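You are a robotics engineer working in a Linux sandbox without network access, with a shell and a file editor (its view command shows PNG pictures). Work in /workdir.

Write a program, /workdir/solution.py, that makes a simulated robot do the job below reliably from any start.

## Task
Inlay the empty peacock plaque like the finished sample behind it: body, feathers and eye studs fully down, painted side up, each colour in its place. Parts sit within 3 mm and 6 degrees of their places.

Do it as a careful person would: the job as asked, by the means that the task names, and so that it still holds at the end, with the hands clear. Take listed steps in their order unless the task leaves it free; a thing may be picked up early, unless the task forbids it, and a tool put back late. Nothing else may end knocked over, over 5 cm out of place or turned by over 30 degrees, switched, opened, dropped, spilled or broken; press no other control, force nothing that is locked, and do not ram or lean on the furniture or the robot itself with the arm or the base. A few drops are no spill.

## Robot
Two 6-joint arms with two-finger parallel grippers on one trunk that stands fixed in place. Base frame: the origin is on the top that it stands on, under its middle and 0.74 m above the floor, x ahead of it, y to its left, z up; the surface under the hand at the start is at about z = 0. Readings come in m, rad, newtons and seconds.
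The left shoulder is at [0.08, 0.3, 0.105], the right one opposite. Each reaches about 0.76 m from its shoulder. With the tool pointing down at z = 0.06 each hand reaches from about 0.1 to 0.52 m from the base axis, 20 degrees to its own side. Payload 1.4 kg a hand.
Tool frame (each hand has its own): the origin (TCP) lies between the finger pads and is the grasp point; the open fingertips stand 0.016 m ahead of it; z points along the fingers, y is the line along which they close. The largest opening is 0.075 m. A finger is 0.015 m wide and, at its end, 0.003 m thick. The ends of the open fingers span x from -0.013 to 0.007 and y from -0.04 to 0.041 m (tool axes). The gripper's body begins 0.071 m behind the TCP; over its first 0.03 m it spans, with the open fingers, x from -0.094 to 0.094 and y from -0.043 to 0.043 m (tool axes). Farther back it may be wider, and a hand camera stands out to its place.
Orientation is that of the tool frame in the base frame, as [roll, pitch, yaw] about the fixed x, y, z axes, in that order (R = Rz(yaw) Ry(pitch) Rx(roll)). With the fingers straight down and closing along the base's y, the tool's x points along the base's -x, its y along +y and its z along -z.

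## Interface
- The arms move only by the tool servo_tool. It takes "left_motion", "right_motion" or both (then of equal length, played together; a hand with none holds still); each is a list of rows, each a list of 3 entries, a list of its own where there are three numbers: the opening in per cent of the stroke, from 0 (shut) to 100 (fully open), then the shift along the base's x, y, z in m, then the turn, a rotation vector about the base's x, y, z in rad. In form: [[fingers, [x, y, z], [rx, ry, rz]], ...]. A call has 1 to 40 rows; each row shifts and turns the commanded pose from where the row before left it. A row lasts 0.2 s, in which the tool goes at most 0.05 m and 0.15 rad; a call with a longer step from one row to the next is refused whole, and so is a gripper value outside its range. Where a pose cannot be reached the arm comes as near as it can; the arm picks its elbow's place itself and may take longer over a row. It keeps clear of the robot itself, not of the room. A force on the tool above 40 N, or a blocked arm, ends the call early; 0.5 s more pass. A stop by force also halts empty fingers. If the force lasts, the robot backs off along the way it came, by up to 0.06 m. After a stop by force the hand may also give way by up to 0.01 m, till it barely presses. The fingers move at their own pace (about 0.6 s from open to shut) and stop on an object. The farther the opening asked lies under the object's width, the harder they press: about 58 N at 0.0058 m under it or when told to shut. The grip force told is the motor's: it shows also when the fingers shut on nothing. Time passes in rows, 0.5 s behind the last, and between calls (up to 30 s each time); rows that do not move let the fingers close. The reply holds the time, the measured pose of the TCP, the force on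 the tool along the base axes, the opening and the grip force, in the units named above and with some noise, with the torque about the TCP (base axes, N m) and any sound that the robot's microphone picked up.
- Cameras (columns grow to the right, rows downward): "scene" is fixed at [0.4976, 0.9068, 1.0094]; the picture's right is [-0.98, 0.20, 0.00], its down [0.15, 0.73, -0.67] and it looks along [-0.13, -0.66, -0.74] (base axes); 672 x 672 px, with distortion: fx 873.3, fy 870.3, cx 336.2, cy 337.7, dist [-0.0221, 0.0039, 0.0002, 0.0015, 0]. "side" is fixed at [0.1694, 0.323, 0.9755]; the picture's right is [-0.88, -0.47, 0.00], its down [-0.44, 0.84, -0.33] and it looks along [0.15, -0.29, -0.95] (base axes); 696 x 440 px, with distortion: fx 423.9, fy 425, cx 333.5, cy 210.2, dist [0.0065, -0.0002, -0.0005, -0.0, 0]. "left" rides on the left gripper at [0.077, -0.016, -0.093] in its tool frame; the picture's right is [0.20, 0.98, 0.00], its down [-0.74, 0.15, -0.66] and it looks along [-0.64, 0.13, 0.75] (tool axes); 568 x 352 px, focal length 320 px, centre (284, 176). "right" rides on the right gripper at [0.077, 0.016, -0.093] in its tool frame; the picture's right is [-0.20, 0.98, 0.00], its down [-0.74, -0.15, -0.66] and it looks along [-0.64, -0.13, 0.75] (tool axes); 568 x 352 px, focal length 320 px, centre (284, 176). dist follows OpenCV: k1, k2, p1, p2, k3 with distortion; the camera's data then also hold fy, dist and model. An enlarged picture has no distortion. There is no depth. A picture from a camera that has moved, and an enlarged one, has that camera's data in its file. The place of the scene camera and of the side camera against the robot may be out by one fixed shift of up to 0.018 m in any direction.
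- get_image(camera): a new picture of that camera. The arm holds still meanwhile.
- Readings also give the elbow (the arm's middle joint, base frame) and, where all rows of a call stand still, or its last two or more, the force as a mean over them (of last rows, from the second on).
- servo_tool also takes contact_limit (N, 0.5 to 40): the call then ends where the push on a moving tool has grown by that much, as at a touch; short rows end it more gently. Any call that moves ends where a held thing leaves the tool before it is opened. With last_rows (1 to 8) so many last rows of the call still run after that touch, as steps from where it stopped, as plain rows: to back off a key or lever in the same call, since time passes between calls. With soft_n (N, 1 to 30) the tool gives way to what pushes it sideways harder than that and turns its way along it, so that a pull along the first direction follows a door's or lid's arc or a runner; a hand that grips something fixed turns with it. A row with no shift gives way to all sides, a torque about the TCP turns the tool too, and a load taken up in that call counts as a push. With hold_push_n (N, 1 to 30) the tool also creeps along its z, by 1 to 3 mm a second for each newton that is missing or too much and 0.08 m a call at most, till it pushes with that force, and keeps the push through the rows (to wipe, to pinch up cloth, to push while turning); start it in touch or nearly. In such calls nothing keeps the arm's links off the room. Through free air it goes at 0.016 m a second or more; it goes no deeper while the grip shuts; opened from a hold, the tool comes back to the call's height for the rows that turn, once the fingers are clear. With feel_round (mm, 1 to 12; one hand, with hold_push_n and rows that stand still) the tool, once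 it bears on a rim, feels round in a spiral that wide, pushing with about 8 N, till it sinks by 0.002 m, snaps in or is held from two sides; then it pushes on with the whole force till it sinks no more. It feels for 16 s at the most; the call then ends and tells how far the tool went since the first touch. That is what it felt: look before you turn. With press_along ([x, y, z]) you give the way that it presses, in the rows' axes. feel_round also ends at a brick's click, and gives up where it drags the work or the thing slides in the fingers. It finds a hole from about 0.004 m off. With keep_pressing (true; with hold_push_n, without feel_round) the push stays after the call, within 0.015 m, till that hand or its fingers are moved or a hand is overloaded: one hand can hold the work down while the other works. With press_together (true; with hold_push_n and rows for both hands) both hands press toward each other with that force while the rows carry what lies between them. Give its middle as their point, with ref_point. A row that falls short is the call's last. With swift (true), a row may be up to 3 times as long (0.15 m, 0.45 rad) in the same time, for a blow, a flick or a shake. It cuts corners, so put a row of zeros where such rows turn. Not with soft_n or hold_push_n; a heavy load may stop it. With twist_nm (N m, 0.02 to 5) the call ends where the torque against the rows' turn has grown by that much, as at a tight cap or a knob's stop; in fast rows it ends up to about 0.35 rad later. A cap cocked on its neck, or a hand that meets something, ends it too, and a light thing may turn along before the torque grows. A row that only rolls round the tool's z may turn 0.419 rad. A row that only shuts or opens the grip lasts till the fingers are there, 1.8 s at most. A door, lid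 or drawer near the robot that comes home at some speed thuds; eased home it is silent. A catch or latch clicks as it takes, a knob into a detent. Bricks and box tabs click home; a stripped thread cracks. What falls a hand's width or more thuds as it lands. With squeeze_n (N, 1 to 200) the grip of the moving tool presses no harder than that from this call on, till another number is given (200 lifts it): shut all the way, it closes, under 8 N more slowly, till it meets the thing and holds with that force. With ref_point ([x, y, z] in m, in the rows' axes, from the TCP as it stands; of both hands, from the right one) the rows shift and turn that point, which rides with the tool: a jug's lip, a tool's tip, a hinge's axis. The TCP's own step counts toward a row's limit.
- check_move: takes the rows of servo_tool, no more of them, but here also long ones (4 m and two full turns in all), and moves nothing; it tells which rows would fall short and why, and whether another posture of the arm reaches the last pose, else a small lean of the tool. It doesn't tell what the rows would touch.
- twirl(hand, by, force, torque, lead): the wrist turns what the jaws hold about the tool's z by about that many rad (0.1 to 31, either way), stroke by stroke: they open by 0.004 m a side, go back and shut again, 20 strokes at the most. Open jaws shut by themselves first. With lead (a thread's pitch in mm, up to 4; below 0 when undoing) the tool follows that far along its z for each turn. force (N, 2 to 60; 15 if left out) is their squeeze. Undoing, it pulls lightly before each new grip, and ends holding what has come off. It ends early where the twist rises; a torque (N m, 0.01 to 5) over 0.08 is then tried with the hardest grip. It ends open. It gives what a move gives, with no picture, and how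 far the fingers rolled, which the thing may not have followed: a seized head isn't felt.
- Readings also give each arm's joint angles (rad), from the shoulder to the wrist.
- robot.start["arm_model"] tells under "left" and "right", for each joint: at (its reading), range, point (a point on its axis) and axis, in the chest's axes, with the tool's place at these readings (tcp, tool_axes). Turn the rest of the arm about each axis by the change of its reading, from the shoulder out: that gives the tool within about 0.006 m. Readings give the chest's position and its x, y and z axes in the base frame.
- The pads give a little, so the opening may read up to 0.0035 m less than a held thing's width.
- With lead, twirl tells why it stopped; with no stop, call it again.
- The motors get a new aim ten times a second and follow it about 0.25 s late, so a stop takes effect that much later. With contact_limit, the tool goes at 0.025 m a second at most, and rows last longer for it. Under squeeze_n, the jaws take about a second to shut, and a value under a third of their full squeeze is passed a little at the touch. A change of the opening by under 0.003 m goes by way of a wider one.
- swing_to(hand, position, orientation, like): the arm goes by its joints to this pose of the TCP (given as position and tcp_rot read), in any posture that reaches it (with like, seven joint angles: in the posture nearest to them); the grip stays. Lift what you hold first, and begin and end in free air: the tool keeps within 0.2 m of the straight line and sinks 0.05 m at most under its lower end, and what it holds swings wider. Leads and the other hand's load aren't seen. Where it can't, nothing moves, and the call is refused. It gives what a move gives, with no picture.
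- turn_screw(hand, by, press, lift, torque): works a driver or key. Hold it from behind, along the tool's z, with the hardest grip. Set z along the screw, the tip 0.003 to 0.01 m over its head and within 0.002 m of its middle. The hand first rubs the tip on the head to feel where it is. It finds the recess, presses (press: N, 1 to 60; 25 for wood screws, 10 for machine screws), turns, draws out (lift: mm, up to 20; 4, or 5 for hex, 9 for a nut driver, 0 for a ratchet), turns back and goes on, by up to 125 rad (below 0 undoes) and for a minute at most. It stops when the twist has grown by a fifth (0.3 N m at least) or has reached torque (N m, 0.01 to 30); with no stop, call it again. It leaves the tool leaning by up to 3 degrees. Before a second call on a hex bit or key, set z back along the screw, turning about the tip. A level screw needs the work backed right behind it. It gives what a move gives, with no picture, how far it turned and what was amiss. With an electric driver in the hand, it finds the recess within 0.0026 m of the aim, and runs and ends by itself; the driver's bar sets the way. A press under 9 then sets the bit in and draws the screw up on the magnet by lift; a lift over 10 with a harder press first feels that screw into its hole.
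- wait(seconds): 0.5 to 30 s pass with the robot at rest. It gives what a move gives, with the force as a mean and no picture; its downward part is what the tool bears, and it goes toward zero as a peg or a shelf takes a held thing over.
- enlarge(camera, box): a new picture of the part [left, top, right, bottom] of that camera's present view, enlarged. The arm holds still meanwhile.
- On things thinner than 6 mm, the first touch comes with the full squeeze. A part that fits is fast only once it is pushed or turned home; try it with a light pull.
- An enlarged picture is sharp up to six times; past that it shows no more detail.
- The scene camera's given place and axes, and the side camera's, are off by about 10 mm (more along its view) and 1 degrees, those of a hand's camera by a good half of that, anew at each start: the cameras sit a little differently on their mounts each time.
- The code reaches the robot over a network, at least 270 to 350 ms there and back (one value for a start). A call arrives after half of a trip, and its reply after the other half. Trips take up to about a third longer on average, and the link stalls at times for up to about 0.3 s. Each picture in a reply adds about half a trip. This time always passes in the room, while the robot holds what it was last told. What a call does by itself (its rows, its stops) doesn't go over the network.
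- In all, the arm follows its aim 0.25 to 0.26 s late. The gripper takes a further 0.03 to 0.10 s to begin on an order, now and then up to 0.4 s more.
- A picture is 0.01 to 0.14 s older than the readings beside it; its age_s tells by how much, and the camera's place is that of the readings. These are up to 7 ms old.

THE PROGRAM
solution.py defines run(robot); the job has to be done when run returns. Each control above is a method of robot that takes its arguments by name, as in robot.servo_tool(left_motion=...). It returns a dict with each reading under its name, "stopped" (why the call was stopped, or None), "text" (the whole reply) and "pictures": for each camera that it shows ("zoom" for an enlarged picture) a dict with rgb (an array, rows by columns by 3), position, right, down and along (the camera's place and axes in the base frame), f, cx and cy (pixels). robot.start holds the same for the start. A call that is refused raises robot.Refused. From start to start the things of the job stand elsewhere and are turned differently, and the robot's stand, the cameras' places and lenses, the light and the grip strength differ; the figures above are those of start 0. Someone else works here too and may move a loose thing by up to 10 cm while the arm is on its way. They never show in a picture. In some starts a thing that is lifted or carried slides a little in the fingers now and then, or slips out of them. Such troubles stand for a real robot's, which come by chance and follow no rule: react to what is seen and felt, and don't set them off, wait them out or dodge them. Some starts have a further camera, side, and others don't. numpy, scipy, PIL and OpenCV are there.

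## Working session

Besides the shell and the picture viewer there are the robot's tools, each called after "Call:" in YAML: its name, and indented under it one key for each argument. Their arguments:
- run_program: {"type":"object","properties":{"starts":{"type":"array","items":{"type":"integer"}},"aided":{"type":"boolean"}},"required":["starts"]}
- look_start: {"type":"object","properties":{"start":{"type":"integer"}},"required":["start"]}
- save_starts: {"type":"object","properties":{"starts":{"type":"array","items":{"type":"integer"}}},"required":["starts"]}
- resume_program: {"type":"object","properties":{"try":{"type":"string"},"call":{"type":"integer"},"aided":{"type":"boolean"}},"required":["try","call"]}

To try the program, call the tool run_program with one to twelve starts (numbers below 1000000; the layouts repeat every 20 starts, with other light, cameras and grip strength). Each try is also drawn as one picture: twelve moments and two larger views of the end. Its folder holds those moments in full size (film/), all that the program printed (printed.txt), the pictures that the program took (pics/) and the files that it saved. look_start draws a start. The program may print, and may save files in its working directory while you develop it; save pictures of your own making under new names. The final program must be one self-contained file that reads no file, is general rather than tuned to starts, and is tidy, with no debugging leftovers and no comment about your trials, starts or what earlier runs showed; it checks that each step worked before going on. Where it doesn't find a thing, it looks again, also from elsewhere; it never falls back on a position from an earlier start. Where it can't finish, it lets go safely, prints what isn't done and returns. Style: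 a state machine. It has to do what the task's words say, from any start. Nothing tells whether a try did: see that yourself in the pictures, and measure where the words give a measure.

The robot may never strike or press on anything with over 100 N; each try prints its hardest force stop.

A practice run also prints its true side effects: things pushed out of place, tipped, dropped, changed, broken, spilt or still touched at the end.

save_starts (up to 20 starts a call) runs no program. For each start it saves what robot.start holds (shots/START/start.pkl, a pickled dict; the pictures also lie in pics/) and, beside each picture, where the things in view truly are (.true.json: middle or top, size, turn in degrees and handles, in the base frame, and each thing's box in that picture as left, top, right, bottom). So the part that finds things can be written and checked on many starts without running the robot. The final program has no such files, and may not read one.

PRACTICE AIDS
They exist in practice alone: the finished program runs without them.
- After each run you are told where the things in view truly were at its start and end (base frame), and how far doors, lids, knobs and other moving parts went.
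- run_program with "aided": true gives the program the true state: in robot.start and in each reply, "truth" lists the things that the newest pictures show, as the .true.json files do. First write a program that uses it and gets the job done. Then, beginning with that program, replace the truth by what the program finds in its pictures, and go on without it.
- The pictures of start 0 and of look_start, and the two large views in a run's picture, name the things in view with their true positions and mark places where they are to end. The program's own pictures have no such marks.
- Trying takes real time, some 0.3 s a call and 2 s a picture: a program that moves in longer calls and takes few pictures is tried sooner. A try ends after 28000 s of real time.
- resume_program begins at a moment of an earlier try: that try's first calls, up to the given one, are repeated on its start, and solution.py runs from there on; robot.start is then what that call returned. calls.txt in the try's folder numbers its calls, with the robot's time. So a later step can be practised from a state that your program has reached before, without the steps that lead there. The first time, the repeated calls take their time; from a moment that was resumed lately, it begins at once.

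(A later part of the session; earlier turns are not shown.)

```bash
cd /workdir && cat src/a_geometry.py src/b_kinematics.py
```

```text
"""Inlay the peacock plaque like the finished sample behind it.

The hand cameras do all the seeing. Known outlines are fitted to their pictures: first the
plaque and the fingers, which calibrates each arm, then the sample and the loose parts. Each
part is carried to its place (by way of the table where one grip cannot reach both ends),
lined up by sight, lowered, released and checked. `Job` at the end is the state machine.

Lengths are in metres, angles in radians, and poses are 4 x 4 matrices.
"""
import math
from dataclasses import dataclass, field
from functools import cached_property

import cv2
import numpy as np
from scipy.optimize import least_squares
from scipy.spatial.transform import Rotation

MM = 1e-3
DEG = math.pi / 180
inv = np.linalg.inv
norm = np.linalg.norm


# ---------------------------------------------------------------------------------- poses

def shift(x=0.0, y=0.0, z=0.0):
    """Translation; arrays give a stack of poses."""
    x, y, z = np.broadcast_arrays(x, y, z)
    pose = np.tile(np.eye(4), x.shape + (1, 1))
    pose[..., :3, 3] = np.stack([x, y, z], -1)
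    return pose


def turn(axis, angle):
    """Rotation about the axis "x", "y" or "z"; an array gives a stack of poses."""
    i, j = {"x": (1, 2), "y": (2, 0), "z": (0, 1)}[axis]
    pose = np.tile(np.eye(4), np.shape(angle) + (1, 1))
    pose[..., i, i] = pose[..., j, j] = np.cos(angle)
    pose[..., j, i] = np.sin(angle)
    pose[..., i, j] = -np.sin(angle)
    return pose


def pose_of(vector):
    """Pose from a translation followed by a rotation vector."""
    vector = np.asarray(vector, float)
    pose = shift(*np.moveaxis(vector[..., :3], -1, 0))
    pose[..., :3, :3] = Rotation.from_rotvec(vector[..., 3:]).as_matrix()
    return pose


def vector_of(pose):
    return np.concatenate([pose[..., :3, 3], Rotation.from_matrix(pose[..., :3, :3]).as_rotvec()], -1)


def apply(pose, points):
    return points @ np.swapaxes(pose[..., :3, :3], -1, -2) + (
        pose[..., None, :3, 3] if pose.ndim > 2 else pose[:3, 3])


def between(start, end, share):
    return start @ pose_of(np.multiply.outer(share, vector_of(inv(start) @ end)))


def unit(vectors):
    return vectors / np.maximum(norm(vectors, axis=-1, keepdims=True), 1e-12)


def heading(pose):
    return math.atan2(pose[1, 0] - pose[0, 1], pose[0, 0] + pose[1, 1])


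def lean(pose):
    """Angle between the pose's z axis and the vertical."""
    return np.arccos(np.clip(pose[..., 2, 2], -1, 1))


def ramp(value, zero, one):
    return np.clip((value - zero) / (one - zero), 0, 1)


def grid(*axes):
    return [a.ravel() for a in np.meshgrid(*axes, indexing="ij")]


# --------------------------------------------------------------------------------- shapes

def circle(radius, sides=24):
    angles = np.arange(sides) * 2 * math.pi / sides
    return radius * np.c_[np.cos(angles), np.sin(angles)]


def inset(loop, distance):
    """A counter-clockwise loop with every side moved inward."""
    along = unit(np.roll(loop, -1, 0) - loop)
    after = np.c_[-along[:, 1], along[:, 0]]
    before = np.roll(after, 1, 0)
    return loop + distance * (after + before) / (1 + (after * before).sum(1))[:, None]


def at_height(loop, z):
    return np.c_[loop, np.full(len(loop), z)]


class Solid:
    """Flat-faced shape skinned over stacks of rings, with its edges sampled for fitting.

    Rings run counter-clockwise about z (clockwise for holes) and are stacked upward. A stack
    of one ring is a painted outline, seen from above only.
    """

    def __init__(self, stacks, spacing):
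        self.faces, edges = [], []
        for stack in map(np.array, stacks):
            following = np.roll(stack, -1, 1)
            up = np.tile([0.0, 0.0, 1.0], (1, stack.shape[1], 1))
            if len(stack) == 1:
                edges.append((stack, following, up, unit(np.cross(following - stack, up)), True))
                continue
            sides = unit(np.cross(following[1:] - stack[:-1], stack[1:] - following[:-1]))
            normals = np.concatenate([-up, sides, up])
            edges.append((stack, following, normals[:-1], normals[1:], False))
            edges.append((stack[:-1], stack[1:], np.roll(sides, 1, 1), sides, False))
            quads = np.stack([stack[:-1], following[:-1], following[1:], stack[1:]], 2)
            self.faces.extend(quads.reshape(-1, 4, 3))
        samples = []
        for *columns, painted in edges:
            for start, end, first, second in zip(*(c.reshape(-1, 3) for c in columns)):
                count = max(1, round(norm(end - start) / spacing) - 1)
                for share in np.arange(1, count + 1) / (count + 1):
                    samples.append([*(start + share * (end - start)), *unit(end - start),
                                    *first, *second, painted])
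        samples = np.array(samples)
        self.points, self.tangents, self.first, self.second = np.split(samples[:, :12], 4, 1)
        self.painted = samples[:, 12] > 0
        self.faces = np.array(self.faces)

    def edges(self, eye):
        """Edge samples facing the eye: points, tangents, outward ways, and which are outline."""
        sight = unit(eye - self.points)
        first, second = (sight * self.first).sum(1), (sight * self.second).sum(1)
        sharp = np.abs((self.first * self.second).sum(1)) < 0.3
        outline = np.where(self.painted, first > 0.1, first * second < 0)
        crease = ~self.painted & sharp & (np.minimum(first, second) > 0.1)
        outward = np.where(self.painted[:, None], self.second, self.first + self.second)
        keep = (outline | crease) & ~self.hides(self.points, eye, -0.4 * MM)
        return self.points[keep], self.tangents[keep], outward[keep], outline[keep]

    def hides(self, points, eye, margin):
        return np.zeros(len(points), bool)


class Prism(Solid):
    """An outline with holes, standing on z = 0."""

    CELL = 0.3 * MM

    def __init__(self, loops, height):
        super().__init__([[at_height(loop, 0), at_height(loop, height)] for loop in loops], 1.6 * MM)
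        self.loops, self.height = loops, height
        self.radius = norm(loops[0], axis=1).max() + 5 * MM
        size = int(2 * self.radius / self.CELL)
        solid = np.zeros((size, size), np.uint8)
        cv2.fillPoly(solid, [np.int32(np.round((loop + self.radius) / self.CELL * 16)) for loop in loops],
                     1, shift=4)
        self.distance = self.CELL * (cv2.distanceTransform(1 - solid, cv2.DIST_L2, 5)
                                     - cv2.distanceTransform(solid, cv2.DIST_L2, 5))
        self.centre = np.array([*(loops[0].min(0) + loops[0].max(0)) / 2, height / 2])
        self.corners = np.vstack([at_height(loops[0], z) for z in (0, height)])

    def outside(self, points):
        """Distance of points from the outline in plan, negative within it."""
        cells = np.clip(np.int32((points[..., :2] + self.radius) / self.CELL + 0.5), 0, len(self.distance) - 1)
        return self.distance[cells[..., 1], cells[..., 0]]

    def hides(self, points, eye, margin):
        """Which points the prism, grown by the margin, screens from the eye."""
        way = unit(eye - points)
        rise = np.where(np.abs(way[:, 2]) < 1e-6, 1e-6, way[:, 2])
        low, high = (-margin - points[:, 2]) / rise, (self.height + margin - points[:, 2]) / rise
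        nearest = ((self.centre - points) * way).sum(1)
        enter = np.maximum(np.minimum(low, high), np.maximum(nearest - self.radius - self.height, 0))
        leave = np.minimum(np.maximum(low, high), nearest + self.radius + self.height)
        steps = enter[:, None] + (leave - enter)[:, None] * np.linspace(0, 1, 16)
        inside = self.outside(points[:, None] + steps[..., None] * way[:, None]) < margin
        return (leave > enter) & inside.any(1)


PLAY = 1.1 * MM            # between a part and its pocket
POCKET_DEPTH = 8 * MM
PLAQUE_TOP = 28 * MM       # above the table
EYE_RADIUS = 113 * MM      # from the middle of the fan to a feather's hole

# The plaque's frame lies in its top face at the middle of the fan, with x toward the fan's crown.
_HALF_POCKET = np.array([[56.08, -6.83], [105.07, -20.6], [117.46, -21.6], [131.87, -16.94],
                         [142.2, -7.63], [145.46, 0]]) * MM - [EYE_RADIUS, 0]
FEATHER_POCKET = np.vstack([_HALF_POCKET, (_HALF_POCKET * [1, -1])[-2::-1]])
BODY_POCKET = np.array([[54.8, 24.07], [48.33, 7.07], [31.4, 7.07], [9.34, 23.1], [-9.4, 23.1],
                        [-24.16, 12.57], [-24.16, -12.57], [-9.4, -23.1], [9.34, -23.1], [29.37, -9.08],
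                        [57.4, -9.08], [67.13, -2.56], [67.13, 8.33]]) * MM
FEATHER_SEATS = turn("z", np.array([80, 48, 16, -16, -48, -80]) * DEG) @ shift(EYE_RADIUS, 0, -POCKET_DEPTH)
BODY_SEAT = shift(-28 * MM, 0, -POCKET_DEPTH)
_FAN = 156.86 * MM * turn("z", np.arange(-84, 85, 12) * DEG)[:, :2, 0]
PLAQUE_LOOPS = [at_height(np.vstack([_FAN, [[-62.72 * MM, 0.156], [-62.72 * MM, -0.156]]]), 0)] + [
    apply(seat, at_height(pocket[::-1], POCKET_DEPTH))
    for seat, pocket in [(BODY_SEAT, BODY_POCKET)] + [(s, FEATHER_POCKET) for s in FEATHER_SEATS]]
PLAQUE_MIDDLE = np.array([0.047, 0, 0])

PLAQUE = Solid([[loop] for loop in PLAQUE_LOOPS], 2.5 * MM)
BODY = Prism([inset(BODY_POCKET, PLAY)], 20 * MM)
FEATHER = Prism([inset(FEATHER_POCKET, PLAY), circle(11.1 * MM)[::-1]], 20 * MM)
STUD = Prism([circle(10 * MM)], 32 * MM)

# Sections of a finger in the tool frame: z, least and greatest x, inner and outer face.
FINGER = np.array([[-64, -94, 7, 4, 31], [-56, -70, 7, 4, 30], [-40, -46, 7, 3, 22],
                   [-11, -25, 6.5, 1, 9], [16, -5, 6, 0, 2.5]]) * MM


def finger_rings(gap):
    """Ring stacks of both fingers at the given opening."""
    rings = np.array([[[x0, y0, z], [x1, y0, z], [x1, y1, z], [x0, y1, z]] for z, x0, x1, y0, y1 in FINGER])
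    rings[..., 1] += gap / 2
    return [rings, rings[:, ::-1] * [1, -1, 1]]


# ----------------------------------------------------------------------------- kinematics

STROKE = 75 * MM
JOINT_LOW = np.array([-2.58, -1.53, -0.95, -3.1, -1.53, -2.05])
JOINT_HIGH = np.array([2.58, 2.05, 1.48, -0.035, 1.53, 2.05])
UPPER_ARM, FOREARM, WRIST_DROP = 0.264, (0.245, 0.06), 0.074
WRIST_TO_TCP = shift(0.044, 0, 0.1663)
POINTING_DOWN = turn("y", math.pi)


class Kinematics:
    """One arm's chain and hand camera, with the calibration that corrects their readings.

    Joints are counted from the posture with the upper arm upright and the tool pointing down.
    """

    def __init__(self, side):
        self.side = side
        self.foot = np.array([0.06, 0.3 * side, 0.105])
        self.told_mount = np.array([[0.2030 * side, -0.7386, -0.6428, 0.0774],
                                    [0.9792, 0.1531 * side, 0.1333 * side, -0.016 * side],
                                    [0.0, -0.6565, 0.7543, -0.0931], [0, 0, 0, 1]])
        self.told_mount = pose_of(vector_of(self.told_mount))
        self.offsets = np.zeros(6)
        self.mount = self.told_mount

    def links(self, joints):
        """Frames of the shoulder, the elbow, the wrist's two bends and the tool."""
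        q = np.moveaxis(np.asarray(joints, float), -1, 0)
        shoulder = shift(*self.foot) @ turn("z", q[0]) @ shift(0.02) @ turn("y", q[1])
        elbow = shoulder @ shift(0, 0, UPPER_ARM) @ turn("y", q[2])
        pitch = elbow @ shift(FOREARM[0], 0, FOREARM[1]) @ turn("y", q[3])
        swing = pitch @ shift(0, 0, -WRIST_DROP) @ turn("x", q[4])
        return shoulder, elbow, pitch, swing, swing @ turn("z", q[5]) @ POINTING_DOWN @ WRIST_TO_TCP

    def tool(self, joints):
        return self.links(joints)[-1]

    def joints(self, tool):
        """Elbow-up joint angles for tool poses; NaN where the arm is too short."""
        wrist = tool @ inv(WRIST_TO_TCP)
        x, y, z = np.moveaxis(wrist[..., :3, 3] - self.foot, -1, 0)
        bearing = np.arctan2(y, x)
        local = turn("z", -bearing) @ wrist
        swing = np.arcsin(np.clip(local[..., 1, 2], -1, 1))
        pitch = np.arctan2(-local[..., 0, 2], -local[..., 2, 2])
        out = np.hypot(x, y) - 0.02 + WRIST_DROP * np.sin(pitch)
        up = z + WRIST_DROP * np.cos(pitch)
        forearm = math.hypot(*FOREARM)
        cosine = (out ** 2 + up ** 2 - UPPER_ARM ** 2 - forearm ** 2) / (2 * UPPER_ARM * forearm)
        bend = np.arccos(np.where(np.abs(cosine) <= 1, cosine, np.nan))
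        shoulder = np.arctan2(out, up) - np.arctan2(forearm * np.sin(bend), UPPER_ARM + forearm * np.cos(bend))
        elbow = bend - math.atan2(*FOREARM)
        rest = turn("x", -swing) @ turn("y", -pitch) @ local @ POINTING_DOWN
        roll = np.arctan2(rest[..., 1, 0], rest[..., 0, 0])
        return np.stack([bearing, shoulder, elbow, pitch - shoulder - elbow, swing, roll], -1)

    def slack(self, joints):
        """Least distance of any joint from its stop, by truth or by reading; negative if beyond."""
        both = np.stack([joints, joints - self.offsets])
        room = np.minimum(both - JOINT_LOW, JOINT_HIGH - both).min(0).min(-1)
        return np.nan_to_num(room, nan=-1.0)
```

```bash
cd /workdir && cat src/c_vision.py build.py tools_m.py base0.py
```

```text
# --------------------------------------------------------------------------------- vision

# Hue range in degrees, saturation range and least brightness of each paint, after white balance.
PAINTS = {
    "green": (112, 158, 0.33, 1.1, 0.04), "teal": (160, 193, 0.48, 1.1, 0.04),
    "blue": (214, 242, 0.50, 1.1, 0.04), "purple": (250, 318, 0.28, 1.1, 0.04),
    "pink": (322, 357, 0.36, 0.78, 0.08), "orange": (12, 31, 0.68, 1.1, 0.08),
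    "yellow": (35, 58, 0.62, 1.1, 0.08), "cream": (29, 62, 0.14, 0.46, 0.33),
    "table": (178, 222, 0.06, 0.46, 0.08), "dark": (-60, 420, -0.1, 1.1, -0.1),
}
FEATHER_PAINTS = ("green", "teal", "purple")
STUD_PAINTS = ("pink", "orange", "yellow")
CREAM = np.array([1.0, 0.89, 0.69])


def sample(image, pixels, beyond=0.0):
    """Interpolated values of an image at pixel positions."""
    pixels = np.asarray(pixels, np.float32)
    flat = pixels.reshape(-1, 1, 2)
    blocks = [cv2.remap(image, flat[i:i + 30000], None, cv2.INTER_LINEAR, borderValue=(beyond,) * 3)
              for i in range(0, len(flat), 30000)]
    return np.concatenate(blocks).reshape(pixels.shape[:-1] + image.shape[2:])


class View:
    """A hand camera's picture, placed by the arm's present calibration."""

    def __init__(self, arm, picture, gap):
        self.arm, self.gap = arm, gap
        self.rgb = np.asarray(picture["rgb"])
        self.size = np.array(self.rgb.shape[1::-1])
        self.focal = picture["f"]
        self.middle = np.array([picture["cx"], picture["cy"]]) - 0.5
        told = shift(*picture["position"])
        told[:3, :3] = np.c_[picture["right"], picture["down"], picture["along"]]
        self.reading = arm.joints(pose_of(vector_of(told)) @ inv(arm.told_mount))
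        self.scale = self.focal / 320
        self.robot = np.zeros((0, 4))
        self.refresh()

    def refresh(self):
        """Take up a changed calibration."""
        self.tool = self.arm.tool(self.reading + self.arm.offsets)
        self.place(self.tool @ self.arm.mount)
        self.paints = {}
        for name in ("hsv", "smooth", "blocked"):
            self.__dict__.pop(name, None)

    def place(self, pose):
        self.pose, self.from_base, self.eye = pose, inv(pose), pose[:3, 3]

    def project(self, points):
        local = apply(self.from_base, points)
        pixels = local[..., :2] / np.maximum(local[..., 2:], 5 * MM) * self.focal + self.middle
        return np.clip(pixels, -8000, 8000)

    def point_at(self, pixel, z):
        """Where the ray through a pixel meets the level z, or None."""
        ray = self.pose[:3, :3] @ [*(pixel - self.middle) / self.focal, 1]
        return self.eye + ray * (z - self.eye[2]) / ray[2] if ray[2] < -0.15 else None

    @cached_property
    def smooth(self):
        return cv2.GaussianBlur(self.rgb * np.float32(self.arm.white / 255), (0, 0), 0.8)

    @cached_property
    def hsv(self):
        return cv2.cvtColor(self.smooth, cv2.COLOR_RGB2HSV)

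    def paint(self, name):
        """How surely each pixel shows the paint, from 0 to 1."""
        if name not in self.paints:
            hue, saturation, value = np.moveaxis(self.hsv, -1, 0)
            first, last, pale, deep, dim = PAINTS[name]
            off = np.abs((hue - (first + last) / 2 + 180) % 360 - 180) - (last - first) / 2
            sure = (ramp(off, 3, -3) * ramp(saturation, pale - 0.05, pale + 0.05)
                    * ramp(saturation, deep + 0.05, deep - 0.05) * ramp(value, dim - 0.02, dim + 0.02))
            self.paints[name] = np.float32(sure * ramp(value, 0.42, 0.32) if name == "dark" else sure)
        return self.paints[name]

    @cached_property
    def blocked(self):
        """1 where the fingers or the arms may be in the way."""
        mask = np.zeros(self.rgb.shape[:2], np.float32)
        for rings in finger_rings(self.gap):
            pixels = np.int32(self.project(apply(self.tool, rings)))
            for pair in zip(pixels, pixels[1:]):
                cv2.fillConvexPoly(mask, cv2.convexHull(np.vstack(pair)), 1)
        for ball in self.robot:
            depth = apply(self.from_base, ball[:3])[2]
            if depth > ball[3]:
                radius = 1.2 * self.focal * ball[3] / depth
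                cv2.circle(mask, tuple(map(int, self.project(ball[:3]))), int(radius), 1, -1)
        width = 2 * int(self.scale * (3 if self.arm.calibrated else 24)) + 1
        return cv2.dilate(mask, cv2.getStructuringElement(cv2.MORPH_ELLIPSE, (width, width)))

    def sees(self, points):
        return sample(self.blocked, self.project(points), 1.0) < 0.5

    def silhouette(self, shape, pose):
        mask = np.zeros(self.rgb.shape[:2], np.uint8)
        fine = lambda points: np.int32(self.project(apply(pose, points)) * 16)
        for z in (0, shape.height):
            cv2.fillPoly(mask, [fine(at_height(loop, z)) for loop in shape.loops], 1, shift=4)
        for face in fine(shape.faces):
            cv2.fillConvexPoly(mask, face, 1, shift=4)
        return mask


@dataclass
class Fit:
    """A fitted pose, its covariance in its own axes, and how well the edges bear it out."""

    pose: np.ndarray
    covariance: np.ndarray
    support: float
    count: int

    @property
    def good(self):
        return self.support > 0.55 and self.count >= 25


def find_edges(view, shape, paint, pose, others, reach):
    """Search across the shape's visible edges, reach pixels either way, for their places in the view.

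    A wide search goes by the paint's border, a narrow one by the sharpest change of colour.
    Returns the model points, the pixels found, the normals and which searches succeeded.
    """
    points, tangents, outward, outline = shape.edges(apply(inv(pose), view.eye))
    world = apply(pose, points)
    keep = view.sees(world) & (outline | (reach <= 4))
    for other, place in others:
        keep[keep] = ~other.hides(apply(inv(place), world[keep]), apply(inv(place), view.eye), 1.2 * MM)
    points, world, outline = points[keep], world[keep], outline[keep]
    if not len(points):
        return points, np.zeros((0, 2)), np.zeros((0, 2)), np.zeros(0, bool)
    pixels = view.project(world)
    along = unit(view.project(apply(pose, points + 0.1 * MM * tangents[keep])) - pixels)
    normals = np.c_[along[:, 1], -along[:, 0]]
    normals *= np.where(((view.project(apply(pose, points + 0.1 * MM * outward[keep])) - pixels)
                         * normals).sum(1) < 0, -1, 1)[:, None]
    step, band = (reach / 12, 4) if reach > 4 else (0.5, 5)
    offsets = np.arange(-round(reach / step) - band, round(reach / step) + band + 1) * step
    lines = pixels[:, None] + offsets[:, None] * normals[:, None]
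    total = np.cumsum(sample(view.paint(paint), lines), 1)
    inner = (total[:, band:-band] - total[:, :-2 * band]) / band
    if reach > 4:
        strength, least = inner - (total[:, 2 * band:] - total[:, band:-band]) / band, 0.35
    else:
        colours = sum(sample(view.smooth, lines + k * along[:, None]) for k in (-1.5, 0, 1.5)) / 3
        change = colours[:, band + 1:-band + 1] - colours[:, band - 1:-band - 1]
        strength, least = norm(change, axis=-1), 0.012
    offsets = offsets[band:-band]
    favour = np.exp(-0.5 * (offsets / reach) ** 2) * (1 if reach > 4 else 0.3 + inner)
    best = np.clip((strength * favour).argmax(1), 1, len(offsets) - 2)
    rows = np.arange(len(best))
    before, peak, after = (strength[rows, best + k] for k in (-1, 0, 1))
    nudge = np.clip(0.5 * (before - after) / np.minimum(before - 2 * peak + after, -1e-6), -1, 1)
    found = pixels + (offsets[best] + step * (nudge + 0.5 * (reach > 4)))[:, None] * normals
    valid = (peak > least) & (sample(view.blocked, found, 1.0) < 0.5)
    if reach <= 4:
        valid &= np.maximum(inner[rows, best], inner[rows, np.maximum(best - 3, 0)]) > 0.2
    return points, found, normals, valid


def fit_pose(views, shape, paint, pose, spread, others=(), reach=20):
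    """Fit a shape's pose to its edges in the views.

    spread is the uncertainty of the given pose along and about its own axes, others are the
    shapes and poses that may hide it, and reach is how many plain pixels it may be off.
    """
    start, prior = pose, np.diag(np.asarray(spread, float) ** -2)
    widest = reach * max(view.scale for view in views)
    reaches = [r for r in widest * 0.72 ** np.arange(12) if r > 4.5] + [4, 4, 3, 2.5]
    for reach in reaches:
        edges = [find_edges(view, shape, paint, pose, others, reach) for view in views]
        for _ in range(3):
            information, misses = prior.copy(), []
            pull = prior @ vector_of(inv(start) @ pose)
            for view, (points, found, normals, valid) in zip(views, edges):
                points, found, normals = points[valid], found[valid], normals[valid]
                to_camera = view.from_base @ pose
                local = apply(to_camera, points)
                depth = np.maximum(local[:, 2:], 5 * MM)
                miss = ((local[:, :2] / depth * view.focal + view.middle - found) * normals).sum(1)
                slope = np.c_[normals, -(normals * local[:, :2] / depth).sum(1)] * view.focal / depth
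                slope = slope @ to_camera[:3, :3]
                jacobian = np.c_[slope, np.cross(points, slope)]
                width = 0.25 * reach
                weight = 1 / (1 + (miss / width) ** 2) / (2 * width) ** 2
                information += jacobian.T @ (jacobian * weight[:, None])
                pull += jacobian.T @ (weight * miss)
                misses.append(miss)
            pose = pose @ pose_of(-np.linalg.solve(information, pull))
    count = int((np.abs(np.concatenate(misses)) < 1.3).sum())
    return Fit(pose, inv(information), count / max(1, sum(len(e[0]) for e in edges)), count)
import glob,sys
parts=sorted(glob.glob('/workdir/src/[a-y]_*.py'))
text=''.join(open(p).read() for p in parts)
open('/workdir/core.py','w').write(text)
if len(sys.argv)>1:
    open('/workdir/solution.py','w').write(text+('' if sys.argv[1]=='final' else open(sys.argv[1]).read()))
import pickle, json, numpy as np, cv2
def load(s): return pickle.load(open(f'/workdir/shots/{s}/start.pkl','rb'))
def truth(s): return json.load(open(f'/workdir/shots/{s}/pics/000_scene.true.json'))['things']
def save(name,rgb): cv2.imwrite('/workdir/viz/'+name, rgb[...,::-1])
def montage(ims,cols,size=None):
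    if size: ims=[cv2.resize(i,size,interpolation=cv2.INTER_AREA) for i in ims]
    h=max(i.shape[0] for i in ims); w=max(i.shape[1] for i in ims)
    rows=(len(ims)+cols-1)//cols
    out=np.zeros((rows*h,cols*w,3),np.uint8)
    for k,i in enumerate(ims):
        out[k//cols*h:k//cols*h+i.shape[0],k%cols*w:k%cols*w+i.shape[1]]=i
    return out
import math, pickle
import numpy as np, cv2
from scipy.spatial.transform import Rotation as Rot
np.set_printoptions(precision=4,suppress=True,linewidth=160)
def rx(a): return Rot.from_rotvec([a,0,0]).as_matrix()
def ry(a): return Rot.from_rotvec([0,a,0]).as_matrix()
def rz(a): return Rot.from_rotvec([0,0,a]).as_matrix()
DOWN=np.diag([-1.,1,-1])
SIDE={'left':1,'right':-1}
def ik(h,p,R):
    s=SIDE[h]
    w=p-0.044*R[:,0]-0.1663*R[:,2]-np.array([0.06,0.3*s,0.105])
    az=math.atan2(w[1],w[0]); Rl=rz(-az)@R; z=Rl[:,2]
    a=math.asin(np.clip(z[1],-1,1)); pitch=math.atan2(-z[0],-z[2])
    u=math.hypot(w[0],w[1])-0.02+0.074*math.sin(pitch); v=w[2]+0.074*math.cos(pitch)
    l1=0.264; l2=math.hypot(0.245,0.06); d=math.hypot(u,v)
    c=(d*d-l1*l1-l2*l2)/(2*l1*l2)
    if abs(c)>1: return None
    e=math.acos(c); q2=math.atan2(u,v)-math.atan2(l2*math.sin(e),l1+l2*math.cos(e))
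    d4=e-math.atan2(0.245,0.06); d5=pitch-q2-d4
    M=(ry(pitch)@rx(a)).T@Rl@DOWN; roll=math.atan2(M[1,0],M[0,0])
    return np.array([-s*az,q2,0,d4+np.pi/2,d5+np.pi/2,np.pi/2+s*a,s*roll])
class Log:
    def __init__(s,robot): s.r=robot; s.log=[('start',{},robot.start)]; s.last=robot.start
    def __call__(s,name,**k):
        out=getattr(s.r,name)(**k); s.log.append((name,k,out))
        if 'left_position' in out: s.last=out
        return out
    def dump(s): pickle.dump(s.log,open('log.pkl','wb'))
def pose(o,h): return np.array(o[h+'_position']),Rot.from_euler('xyz',o[h+'_tcp_rot']).as_matrix()
def rows(p0,R0,p1,R1,g,step=0.04):
    dp=p1-p0; dr=Rot.from_matrix(R1@R0.T).as_rotvec()
    n=max(1,int(np.ceil(max(np.linalg.norm(dp)/step,np.linalg.norm(dr)/0.13))))
    return [[g,(dp/n).tolist(),(dr/n).tolist()]]*n
LO=np.array([-2.583,-1.535,0,0.035,-1.535,0.035,-2.059]); HI=np.array([3.019,2.059,0,3.054,1.535,3.106,2.059])
def ok(q,m=0.06):
    if q is None: return False
    i=[0,1,3,4,5,6]
    return bool(np.all(q[i]>LO[i]+m) and np.all(q[i]<HI[i]-m) and q[3]>0.24+0.35)
def fk(h,q):
    s=SIDE[h]; R=rz(-s*q[0]); p=np.array([0.06,0.3*s,0.105])+R@[0.02,0,0]
    R=R@ry(q[1]); p=p+R@[0,0,0.264]
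    R=R@ry(q[3]-np.pi/2); p=p+R@[0.245,0,0.06]
    R=R@ry(q[4]-np.pi/2); p=p+R@[0,0,-0.074]
    R=R@rx(s*(q[5]-np.pi/2))@rz(s*q[6])@DOWN
    return p+R@[0.044,0,0.1663],R
class Mover:
    def __init__(s,L): s.L=L; s.cmd={h:pose(L.last,h) for h in SIDE}; s.g={h:100 for h in SIDE}
    def path(s,h,poses,**kw):
        rr=[]; cur=s.cmd[h]
        for p,R in poses: rr+=rows(*cur,np.array(p,float),R,s.g[h]); cur=(np.array(p,float),R)
        for i in range(0,len(rr),40):
            o=s.L('servo_tool',**{h+'_motion':rr[i:i+40]},**kw)
            bad=[v for k,v in o.items() if 'reach' in k]
            if o['stopped'] or bad:
                print('SHORT',h,o['stopped'],bad); s.cmd[h]=pose(o,h); return o
        s.cmd[h]=cur
        pm,Rm=pose(o,h)
        pass
        return o
    def joints(s,h,q1,zmin=0.075):
        q0=ik(h,*s.cmd[h]); n=max(1,int(np.ceil(np.abs(q1-q0).max()/0.1)))
        P=[fk(h,q0+(q1-q0)*t) for t in np.linspace(0,1,n+1)[1:]]
        if min(p[2] for p,R in P)<zmin or max(p[0] for p,R in P)>0.46: return None
        return s.path(h,P)
```

View /workdir/start0/pics/000_scene.png

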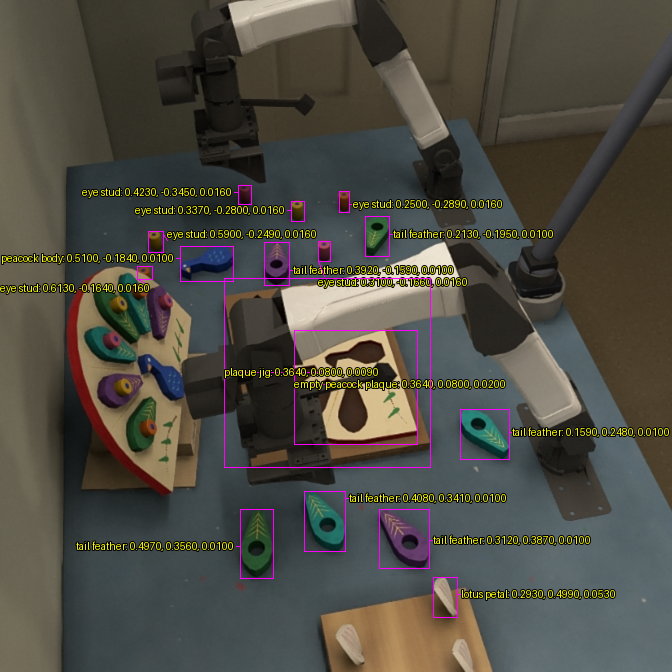

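```bash
cd /workdir && cat vis0.py mount1.py; ls runs/003_start5 runs/003_start3 runs/004_start5 runs/005_start12 | head -60; cat shots/0/pics/000_scene.true.json | head -c 2500
```

```text
import numpy as np, cv2, math
from scipy.spatial.transform import Rotation as Rot
from scipy.ndimage import map_coordinates
from tools_m import *
np.set_printoptions(precision=2,suppress=True,linewidth=170)
def T_of(R,p):
    T=np.eye(4); T[:3,:3]=R; T[:3,3]=p; return T
def exp6(v): return T_of(Rot.from_rotvec(v[3:]).as_matrix(),v[:3])
def log6(T): return np.r_[T[:3,3],Rot.from_matrix(T[:3,:3]).as_rotvec()]
inv=np.linalg.inv
def app(T,P): return P@T[:3,:3].T+T[:3,3]
def flat(x,y,z,a): return T_of(Rot.from_rotvec([0,0,a]).as_matrix(),[x,y,z])
class Pic:
    def __init__(s,c):
        s.rgb=c['rgb']; s.f=c['f']; s.c=np.array([c['cx']-.5,c['cy']-.5])
        R=np.stack([c['right'],c['down'],c['along']],1); u,_,v=np.linalg.svd(R)
        s.T=T_of(u@v,c['position']); s.h,s.w=s.rgb.shape[:2]
    def px(s,P): return P[...,:2]/P[...,2:]*s.f+s.c
def plaque_polys(g):
    half=np.array(g['pocket']); loop=np.vstack([half,(half*[1,-1])[-2::-1]])
    out=[]
    a=np.radians(np.arange(-84,85,12)); r=g['r']
    out.append(np.vstack([r*np.c_[np.cos(a),np.sin(a)],[[-g['skirt'],r*np.sin(a[-1])],[-g['skirt'],-r*np.sin(a[-1])]]]))
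    for t in np.radians(g['ang']):
        out.append(loop@np.array([[np.cos(t),np.sin(t)],[-np.sin(t),np.cos(t)]]))
    out.append(np.array(g['body']))
    res=[]
    for i,p in enumerate(out):
        area=np.sum(p[:,0]*np.roll(p[:,1],-1)-p[:,1]*np.roll(p[:,0],-1))
        if (area>0)!=(i==0): p=p[::-1]
        res.append(p*1e-3)
    return res
G0=dict(r=157,skirt=63.2,ang=[80,48,16,-16,-48,-80],
  pocket=[[55.5,6.6],[105,20.7],[116.5,22],[131,17.5],[141.5,7.5],[145,0]],
  body=[[38,8.2],[38,-2.5],[28,-9.3],[0.5,-9.3],[-20,-23.5],[-38.5,-23.7],[-53.7,-13],[-53.7,12.3],[-39,23],[-20.5,23],[1.5,7],[19,7],[25.5,23.7]])
def samples(polys,step=0.003,counts=None):
    P=[];D=[];cn=[];k=0
    for p in polys:
        for a,b in zip(p,np.roll(p,-1,0)):
            L=np.linalg.norm(b-a); n=counts[k] if counts else max(1,int(L/step)); cn.append(n); k+=1
            t=(np.arange(n)+1)/(n+1); P.append(a+t[:,None]*(b-a)); D.append(np.tile((b-a)/L,(n,1)))
    P=np.vstack(P);D=np.vstack(D)
    return np.c_[P,np.zeros(len(P))],np.c_[D,np.zeros(len(P))],cn
def finger_mask(rgb):
    f=cv2.GaussianBlur(rgb,(0,0),1.5).astype('f4'); mx=f.max(2); mn=f.min(2)
    m=((mx-mn<0.22*mx+3)&(mx<130)).astype('u1')
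    m=cv2.morphologyEx(m,cv2.MORPH_OPEN,np.ones((3,3)))
    n,lab=cv2.connectedComponents(m); keep=np.unique(lab[-1]); keep=keep[keep>0]
    return cv2.dilate(np.isin(lab,keep).astype('u1'),np.ones((7,7)))>0
def cream(rgb):
    f=rgb.astype('f4'); r,g,b=f[...,0],f[...,1],f[...,2]
    return (g>0.74*r)&(g<1.02*r)&(b<0.92*g)&(b>0.55*g)&(g>110)
def coarse(pic,Tp,polys):
    res=0.002; n=200; m=cream(pic.rgb).astype('f4')*2-1; m[finger_mask(pic.rgb)]=0
    i,j=np.meshgrid(np.arange(n),np.arange(n),indexing='ij')
    P=np.stack([(j-n/2)*res+0.047,(i-n/2)*res,0*i],-1)
    C=app(inv(pic.T)@Tp,P); u=pic.px(C); u[C[...,2]<0.02]=-9
    top=cv2.remap(m,u[...,0].astype('f4'),u[...,1].astype('f4'),cv2.INTER_LINEAR)
    top=cv2.copyMakeBorder(top,25,25,25,25,cv2.BORDER_CONSTANT,value=0)
    best=(-1e9,)
    for a in np.radians(np.arange(-9,10,3)):
        F=flat(0,0,0,a); t=np.zeros((n,n),'u1')
        pp=[np.round((((p@F[:2,:2].T)-[0.047,0])/res+n/2)*16).astype('i4') for p in polys]
        cv2.fillPoly(t,pp,1,shift=4); near=cv2.dilate(t,np.ones((15,15)))
        sc=cv2.matchTemplate(top,(2.*t-near).astype('f4'),cv2.TM_CCORR)
        _,v,_,l=cv2.minMaxLoc(sc)
        if v>best[0]: best=(v,flat((l[0]-25)*res,(l[1]-25)*res,0,a))
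    return inv(pic.T)@Tp@best[1]
def measure(pic,img,bad,T,P,D,rng):
    C=app(T,P); u=pic.px(C); t=pic.px(app(T,P+D*1e-4))-u; t/=np.linalg.norm(t,axis=1)[:,None]
    nrm=np.c_[t[:,1],-t[:,0]]
    s=np.arange(-rng-1,rng+1.01,0.5); X=u[:,None]+s[None,:,None]*nrm[:,None]
    good=(C[:,2]>0.02)&(X[...,0].min(1)>1)&(X[...,1].min(1)>1)&(X[...,0].max(1)<pic.w-2)&(X[...,1].max(1)<pic.h-2)
    v=sum(map_coordinates(img,[X[...,1]+k*t[:,1:],X[...,0]+k*t[:,:1]],order=1) for k in(-1,0,1))/3
    g=v[:,2:]-v[:,:-2]; k=np.clip(g.argmax(1),1,g.shape[1]-2); i=np.arange(len(k))
    a,b,c=g[i,k-1],g[i,k],g[i,k+1]; d=s[k+1]+0.5*np.clip(0.5*(a-c)/np.minimum(a-2*b+c,-1e-6),-1,1)
    hit=u+d[:,None]*nrm; hi=np.clip(np.round(hit).astype(int),0,[pic.w-1,pic.h-1])
    good&=(b>12)&~bad[hi[:,1],hi[:,0]]
    return hit,nrm,good
def fit(pic,T,P,D,ranges=(14,10,6,4,3,2,2),hand=True):
    img=cv2.GaussianBlur(pic.rgb[...,1].astype('f4'),(0,0),0.7); bad=finger_mask(pic.rgb) if hand else np.zeros(img.shape,bool)
    for rng in ranges:
        hit,n,good=measure(pic,img,bad,T,P,D,rng); p=P[good];h=hit[good];nn=n[good]
        for it in range(4):
            C=app(T,p); r=((pic.px(C)-h)*nn).sum(1)
            g=np.c_[nn,-(nn*C[:,:2]).sum(1)/C[:,2]]*pic.f/C[:,2:]; J=np.c_[g,np.cross(C,g)]
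            w=1/(1+(r/(0.15*rng))**2)
            T=exp6(-np.linalg.solve(J.T@(J*w[:,None])+1e-3*np.eye(6),J.T@(w*r)))@T
    return T,(hit,n,good),r
def draw(pic,T,polys,im=None,col=(255,0,255)):
    im=pic.rgb.copy() if im is None else im
    for p in polys:
        p3=p if p.shape[1]==3 else np.c_[p,np.zeros(len(p))]
        C=app(T,p3)
        if C[:,2].min()>0.01: cv2.polylines(im,[np.round(pic.px(C)*16).astype('i4')],True,col,1,cv2.LINE_AA,4)
    return im
from vis0 import *
import base0 as B
np.set_printoptions(precision=5)
X={h:[] for h in B.SIDE}
for r in ('004_start5','005_start12','006_start0'):
    L=pickle.load(open(f'runs/{r}/log.pkl','rb'))
    for (n0,k0,o0),(n,k,o) in zip(L,L[1:]):
        if n in('get_image','enlarge') and k['camera'] in X and n0=='servo_tool':
            h=k['camera']; p,R=B.pose(o0,h); X[h].append((inv(T_of(R,p))@Pic(list(o['pictures'].values())[0]).T)[:3])
for h in X: print(h,len(X[h]),'\n',np.median(X[h],0),np.std(X[h],0)[:,3])
def inset(p,d):
    p=np.array(p,float); e=np.roll(p,-1,0)-p; e/=np.linalg.norm(e,axis=1)[:,None]
    if np.sum(p[:,0]*np.roll(p[:,1],-1)-p[:,1]*np.roll(p[:,0],-1))<0: e=-e
    n=np.c_[-e[:,1],e[:,0]]; m=np.roll(n,1,0); return p+d*(n+m)/(1+(n*m).sum(1))[:,None]
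G,_=pickle.load(open('ba1.pkl','rb')); np.set_printoptions(precision=2)
h=G['pocket']; print(inset(np.vstack([h,(h*[1,-1])[-2::-1]]),1.1)[:6].tolist()); print(inset(G['body'],1.1).round(2).tolist())
runs/003_start3:
calls.txt
film
film.png
log.pkl
pics
printed.txt
solution.py

runs/003_start5:
calls.txt
film
film.png
log.pkl
pics
printed.txt
solution.py

runs/004_start5:
calls.txt
chk.pkl
film
film.png
log.pkl
pics
printed.txt
solution.py

runs/005_start12:
calls.txt
chk.pkl
film
film.png
log.pkl
pics
printed.txt
solution.py
{"time_s": 0.0, "things": [{"name": "peacock body", "centre": [0.51, -0.184, 0.01], "size": [0.044, 0.089, 0.02], "yaw": -79.0, "tilt": 0, "foot_top_z": [0.0, 0.02], "box": [180, 246, 233, 281]}, {"name": "tail feather", "centre": [0.497, 0.356, 0.01], "size": [0.041, 0.087, 0.02], "yaw": -11.0, "tilt": 0, "foot_top_z": [0.0, 0.02], "box": [240, 509, 273, 578]}, {"name": "eye stud", "centre": [0.613, -0.164, 0.016], "size": [0.02, 0.02, 0.032], "yaw": -127.0, "tilt": 0, "foot_top_z": [0.0, 0.032], "box": [137, 266, 152, 279]}, {"name": "tail feather", "centre": [0.392, -0.159, 0.01], "size": [0.041, 0.087, 0.02], "yaw": -10.0, "tilt": 0, "foot_top_z": [0.0, 0.02], "box": [264, 242, 289, 285]}, {"name": "eye stud", "centre": [0.337, -0.28, 0.016], "size": [0.02, 0.02, 0.032], "yaw": -71.0, "tilt": 0, "foot_top_z": [0.0, 0.032], "box": [291, 201, 304, 221]}, {"name": "tail feather", "centre": [0.159, 0.248, 0.01], "size": [0.041, 0.087, 0.02], "yaw": -153.0, "tilt": 0, "foot_top_z": [0.0, 0.02], "box": [460, 409, 509, 459]}, {"name": "eye stud", "centre": [0.31, -0.166, 0.016], "size": [0.02, 0.02, 0.032], "yaw": -117.0, "tilt": 0, "foot_top_z": [0.0, 0.032], "box": [318, 241, 330, 261]}, {"name": "tail feather", "centre": [0.213, -0.195, 0.01], "size":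 [0.041, 0.087, 0.02], "yaw": 154.0, "tilt": 0, "foot_top_z": [0.0, 0.02], "box": [365, 216, 389, 256]}, {"name": "eye stud", "centre": [0.59, -0.249, 0.016], "size": [0.02, 0.02, 0.032], "yaw": -97.0, "tilt": 0, "foot_top_z": [0.0, 0.032], "box": [148, 231, 163, 252]}, {"name": "tail feather", "centre": [0.408, 0.341, 0.01], "size": [0.041, 0.087, 0.02], "yaw": 17.0, "tilt": 0, "foot_top_z": [0.0, 0.02], "box": [304, 491, 345, 551]}, {"name": "eye stud", "centre": [0.25, -0.289, 0.016], "size": [0.02, 0.02, 0.032], "yaw": -54.0, "tilt": 0, "foot_top_z": [0.0, 0.032], "box": [339, 191, 349, 212]}, {"name": "tail feather", "centre": [0.312, 0.387, 0.01], "size": [0.041, 0.087, 0.02], "yaw": 25.0, "tilt": 0, "foot_top_z": [0.0, 0.02], "box": [379, 509, 429, 568]}, {"name": "eye stud", "centre": [0.423, -0.345, 0.016], "size": [0.02, 0.02, 0.032], "yaw": -126.0, "tilt": 0, "foot_top_z": [0.0, 0.032], "box": [238, 185, 251, 204]}, {"name": "lotus petal", "centre": [0.293, 0.499, 0.053], "size": [0.046, 0.029, 0.091], "yaw": -90.0, "tilt": 3, "foot_top_z": [0.007, 0.1], "box": [433, 577, 457, 617]}, {"name": "empty peacock plaque", "centre": [0.364, 0.08, 0.02], "size": [0.312, 0.22, 0.016], "yaw": -90.0, "tilt": 0
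```

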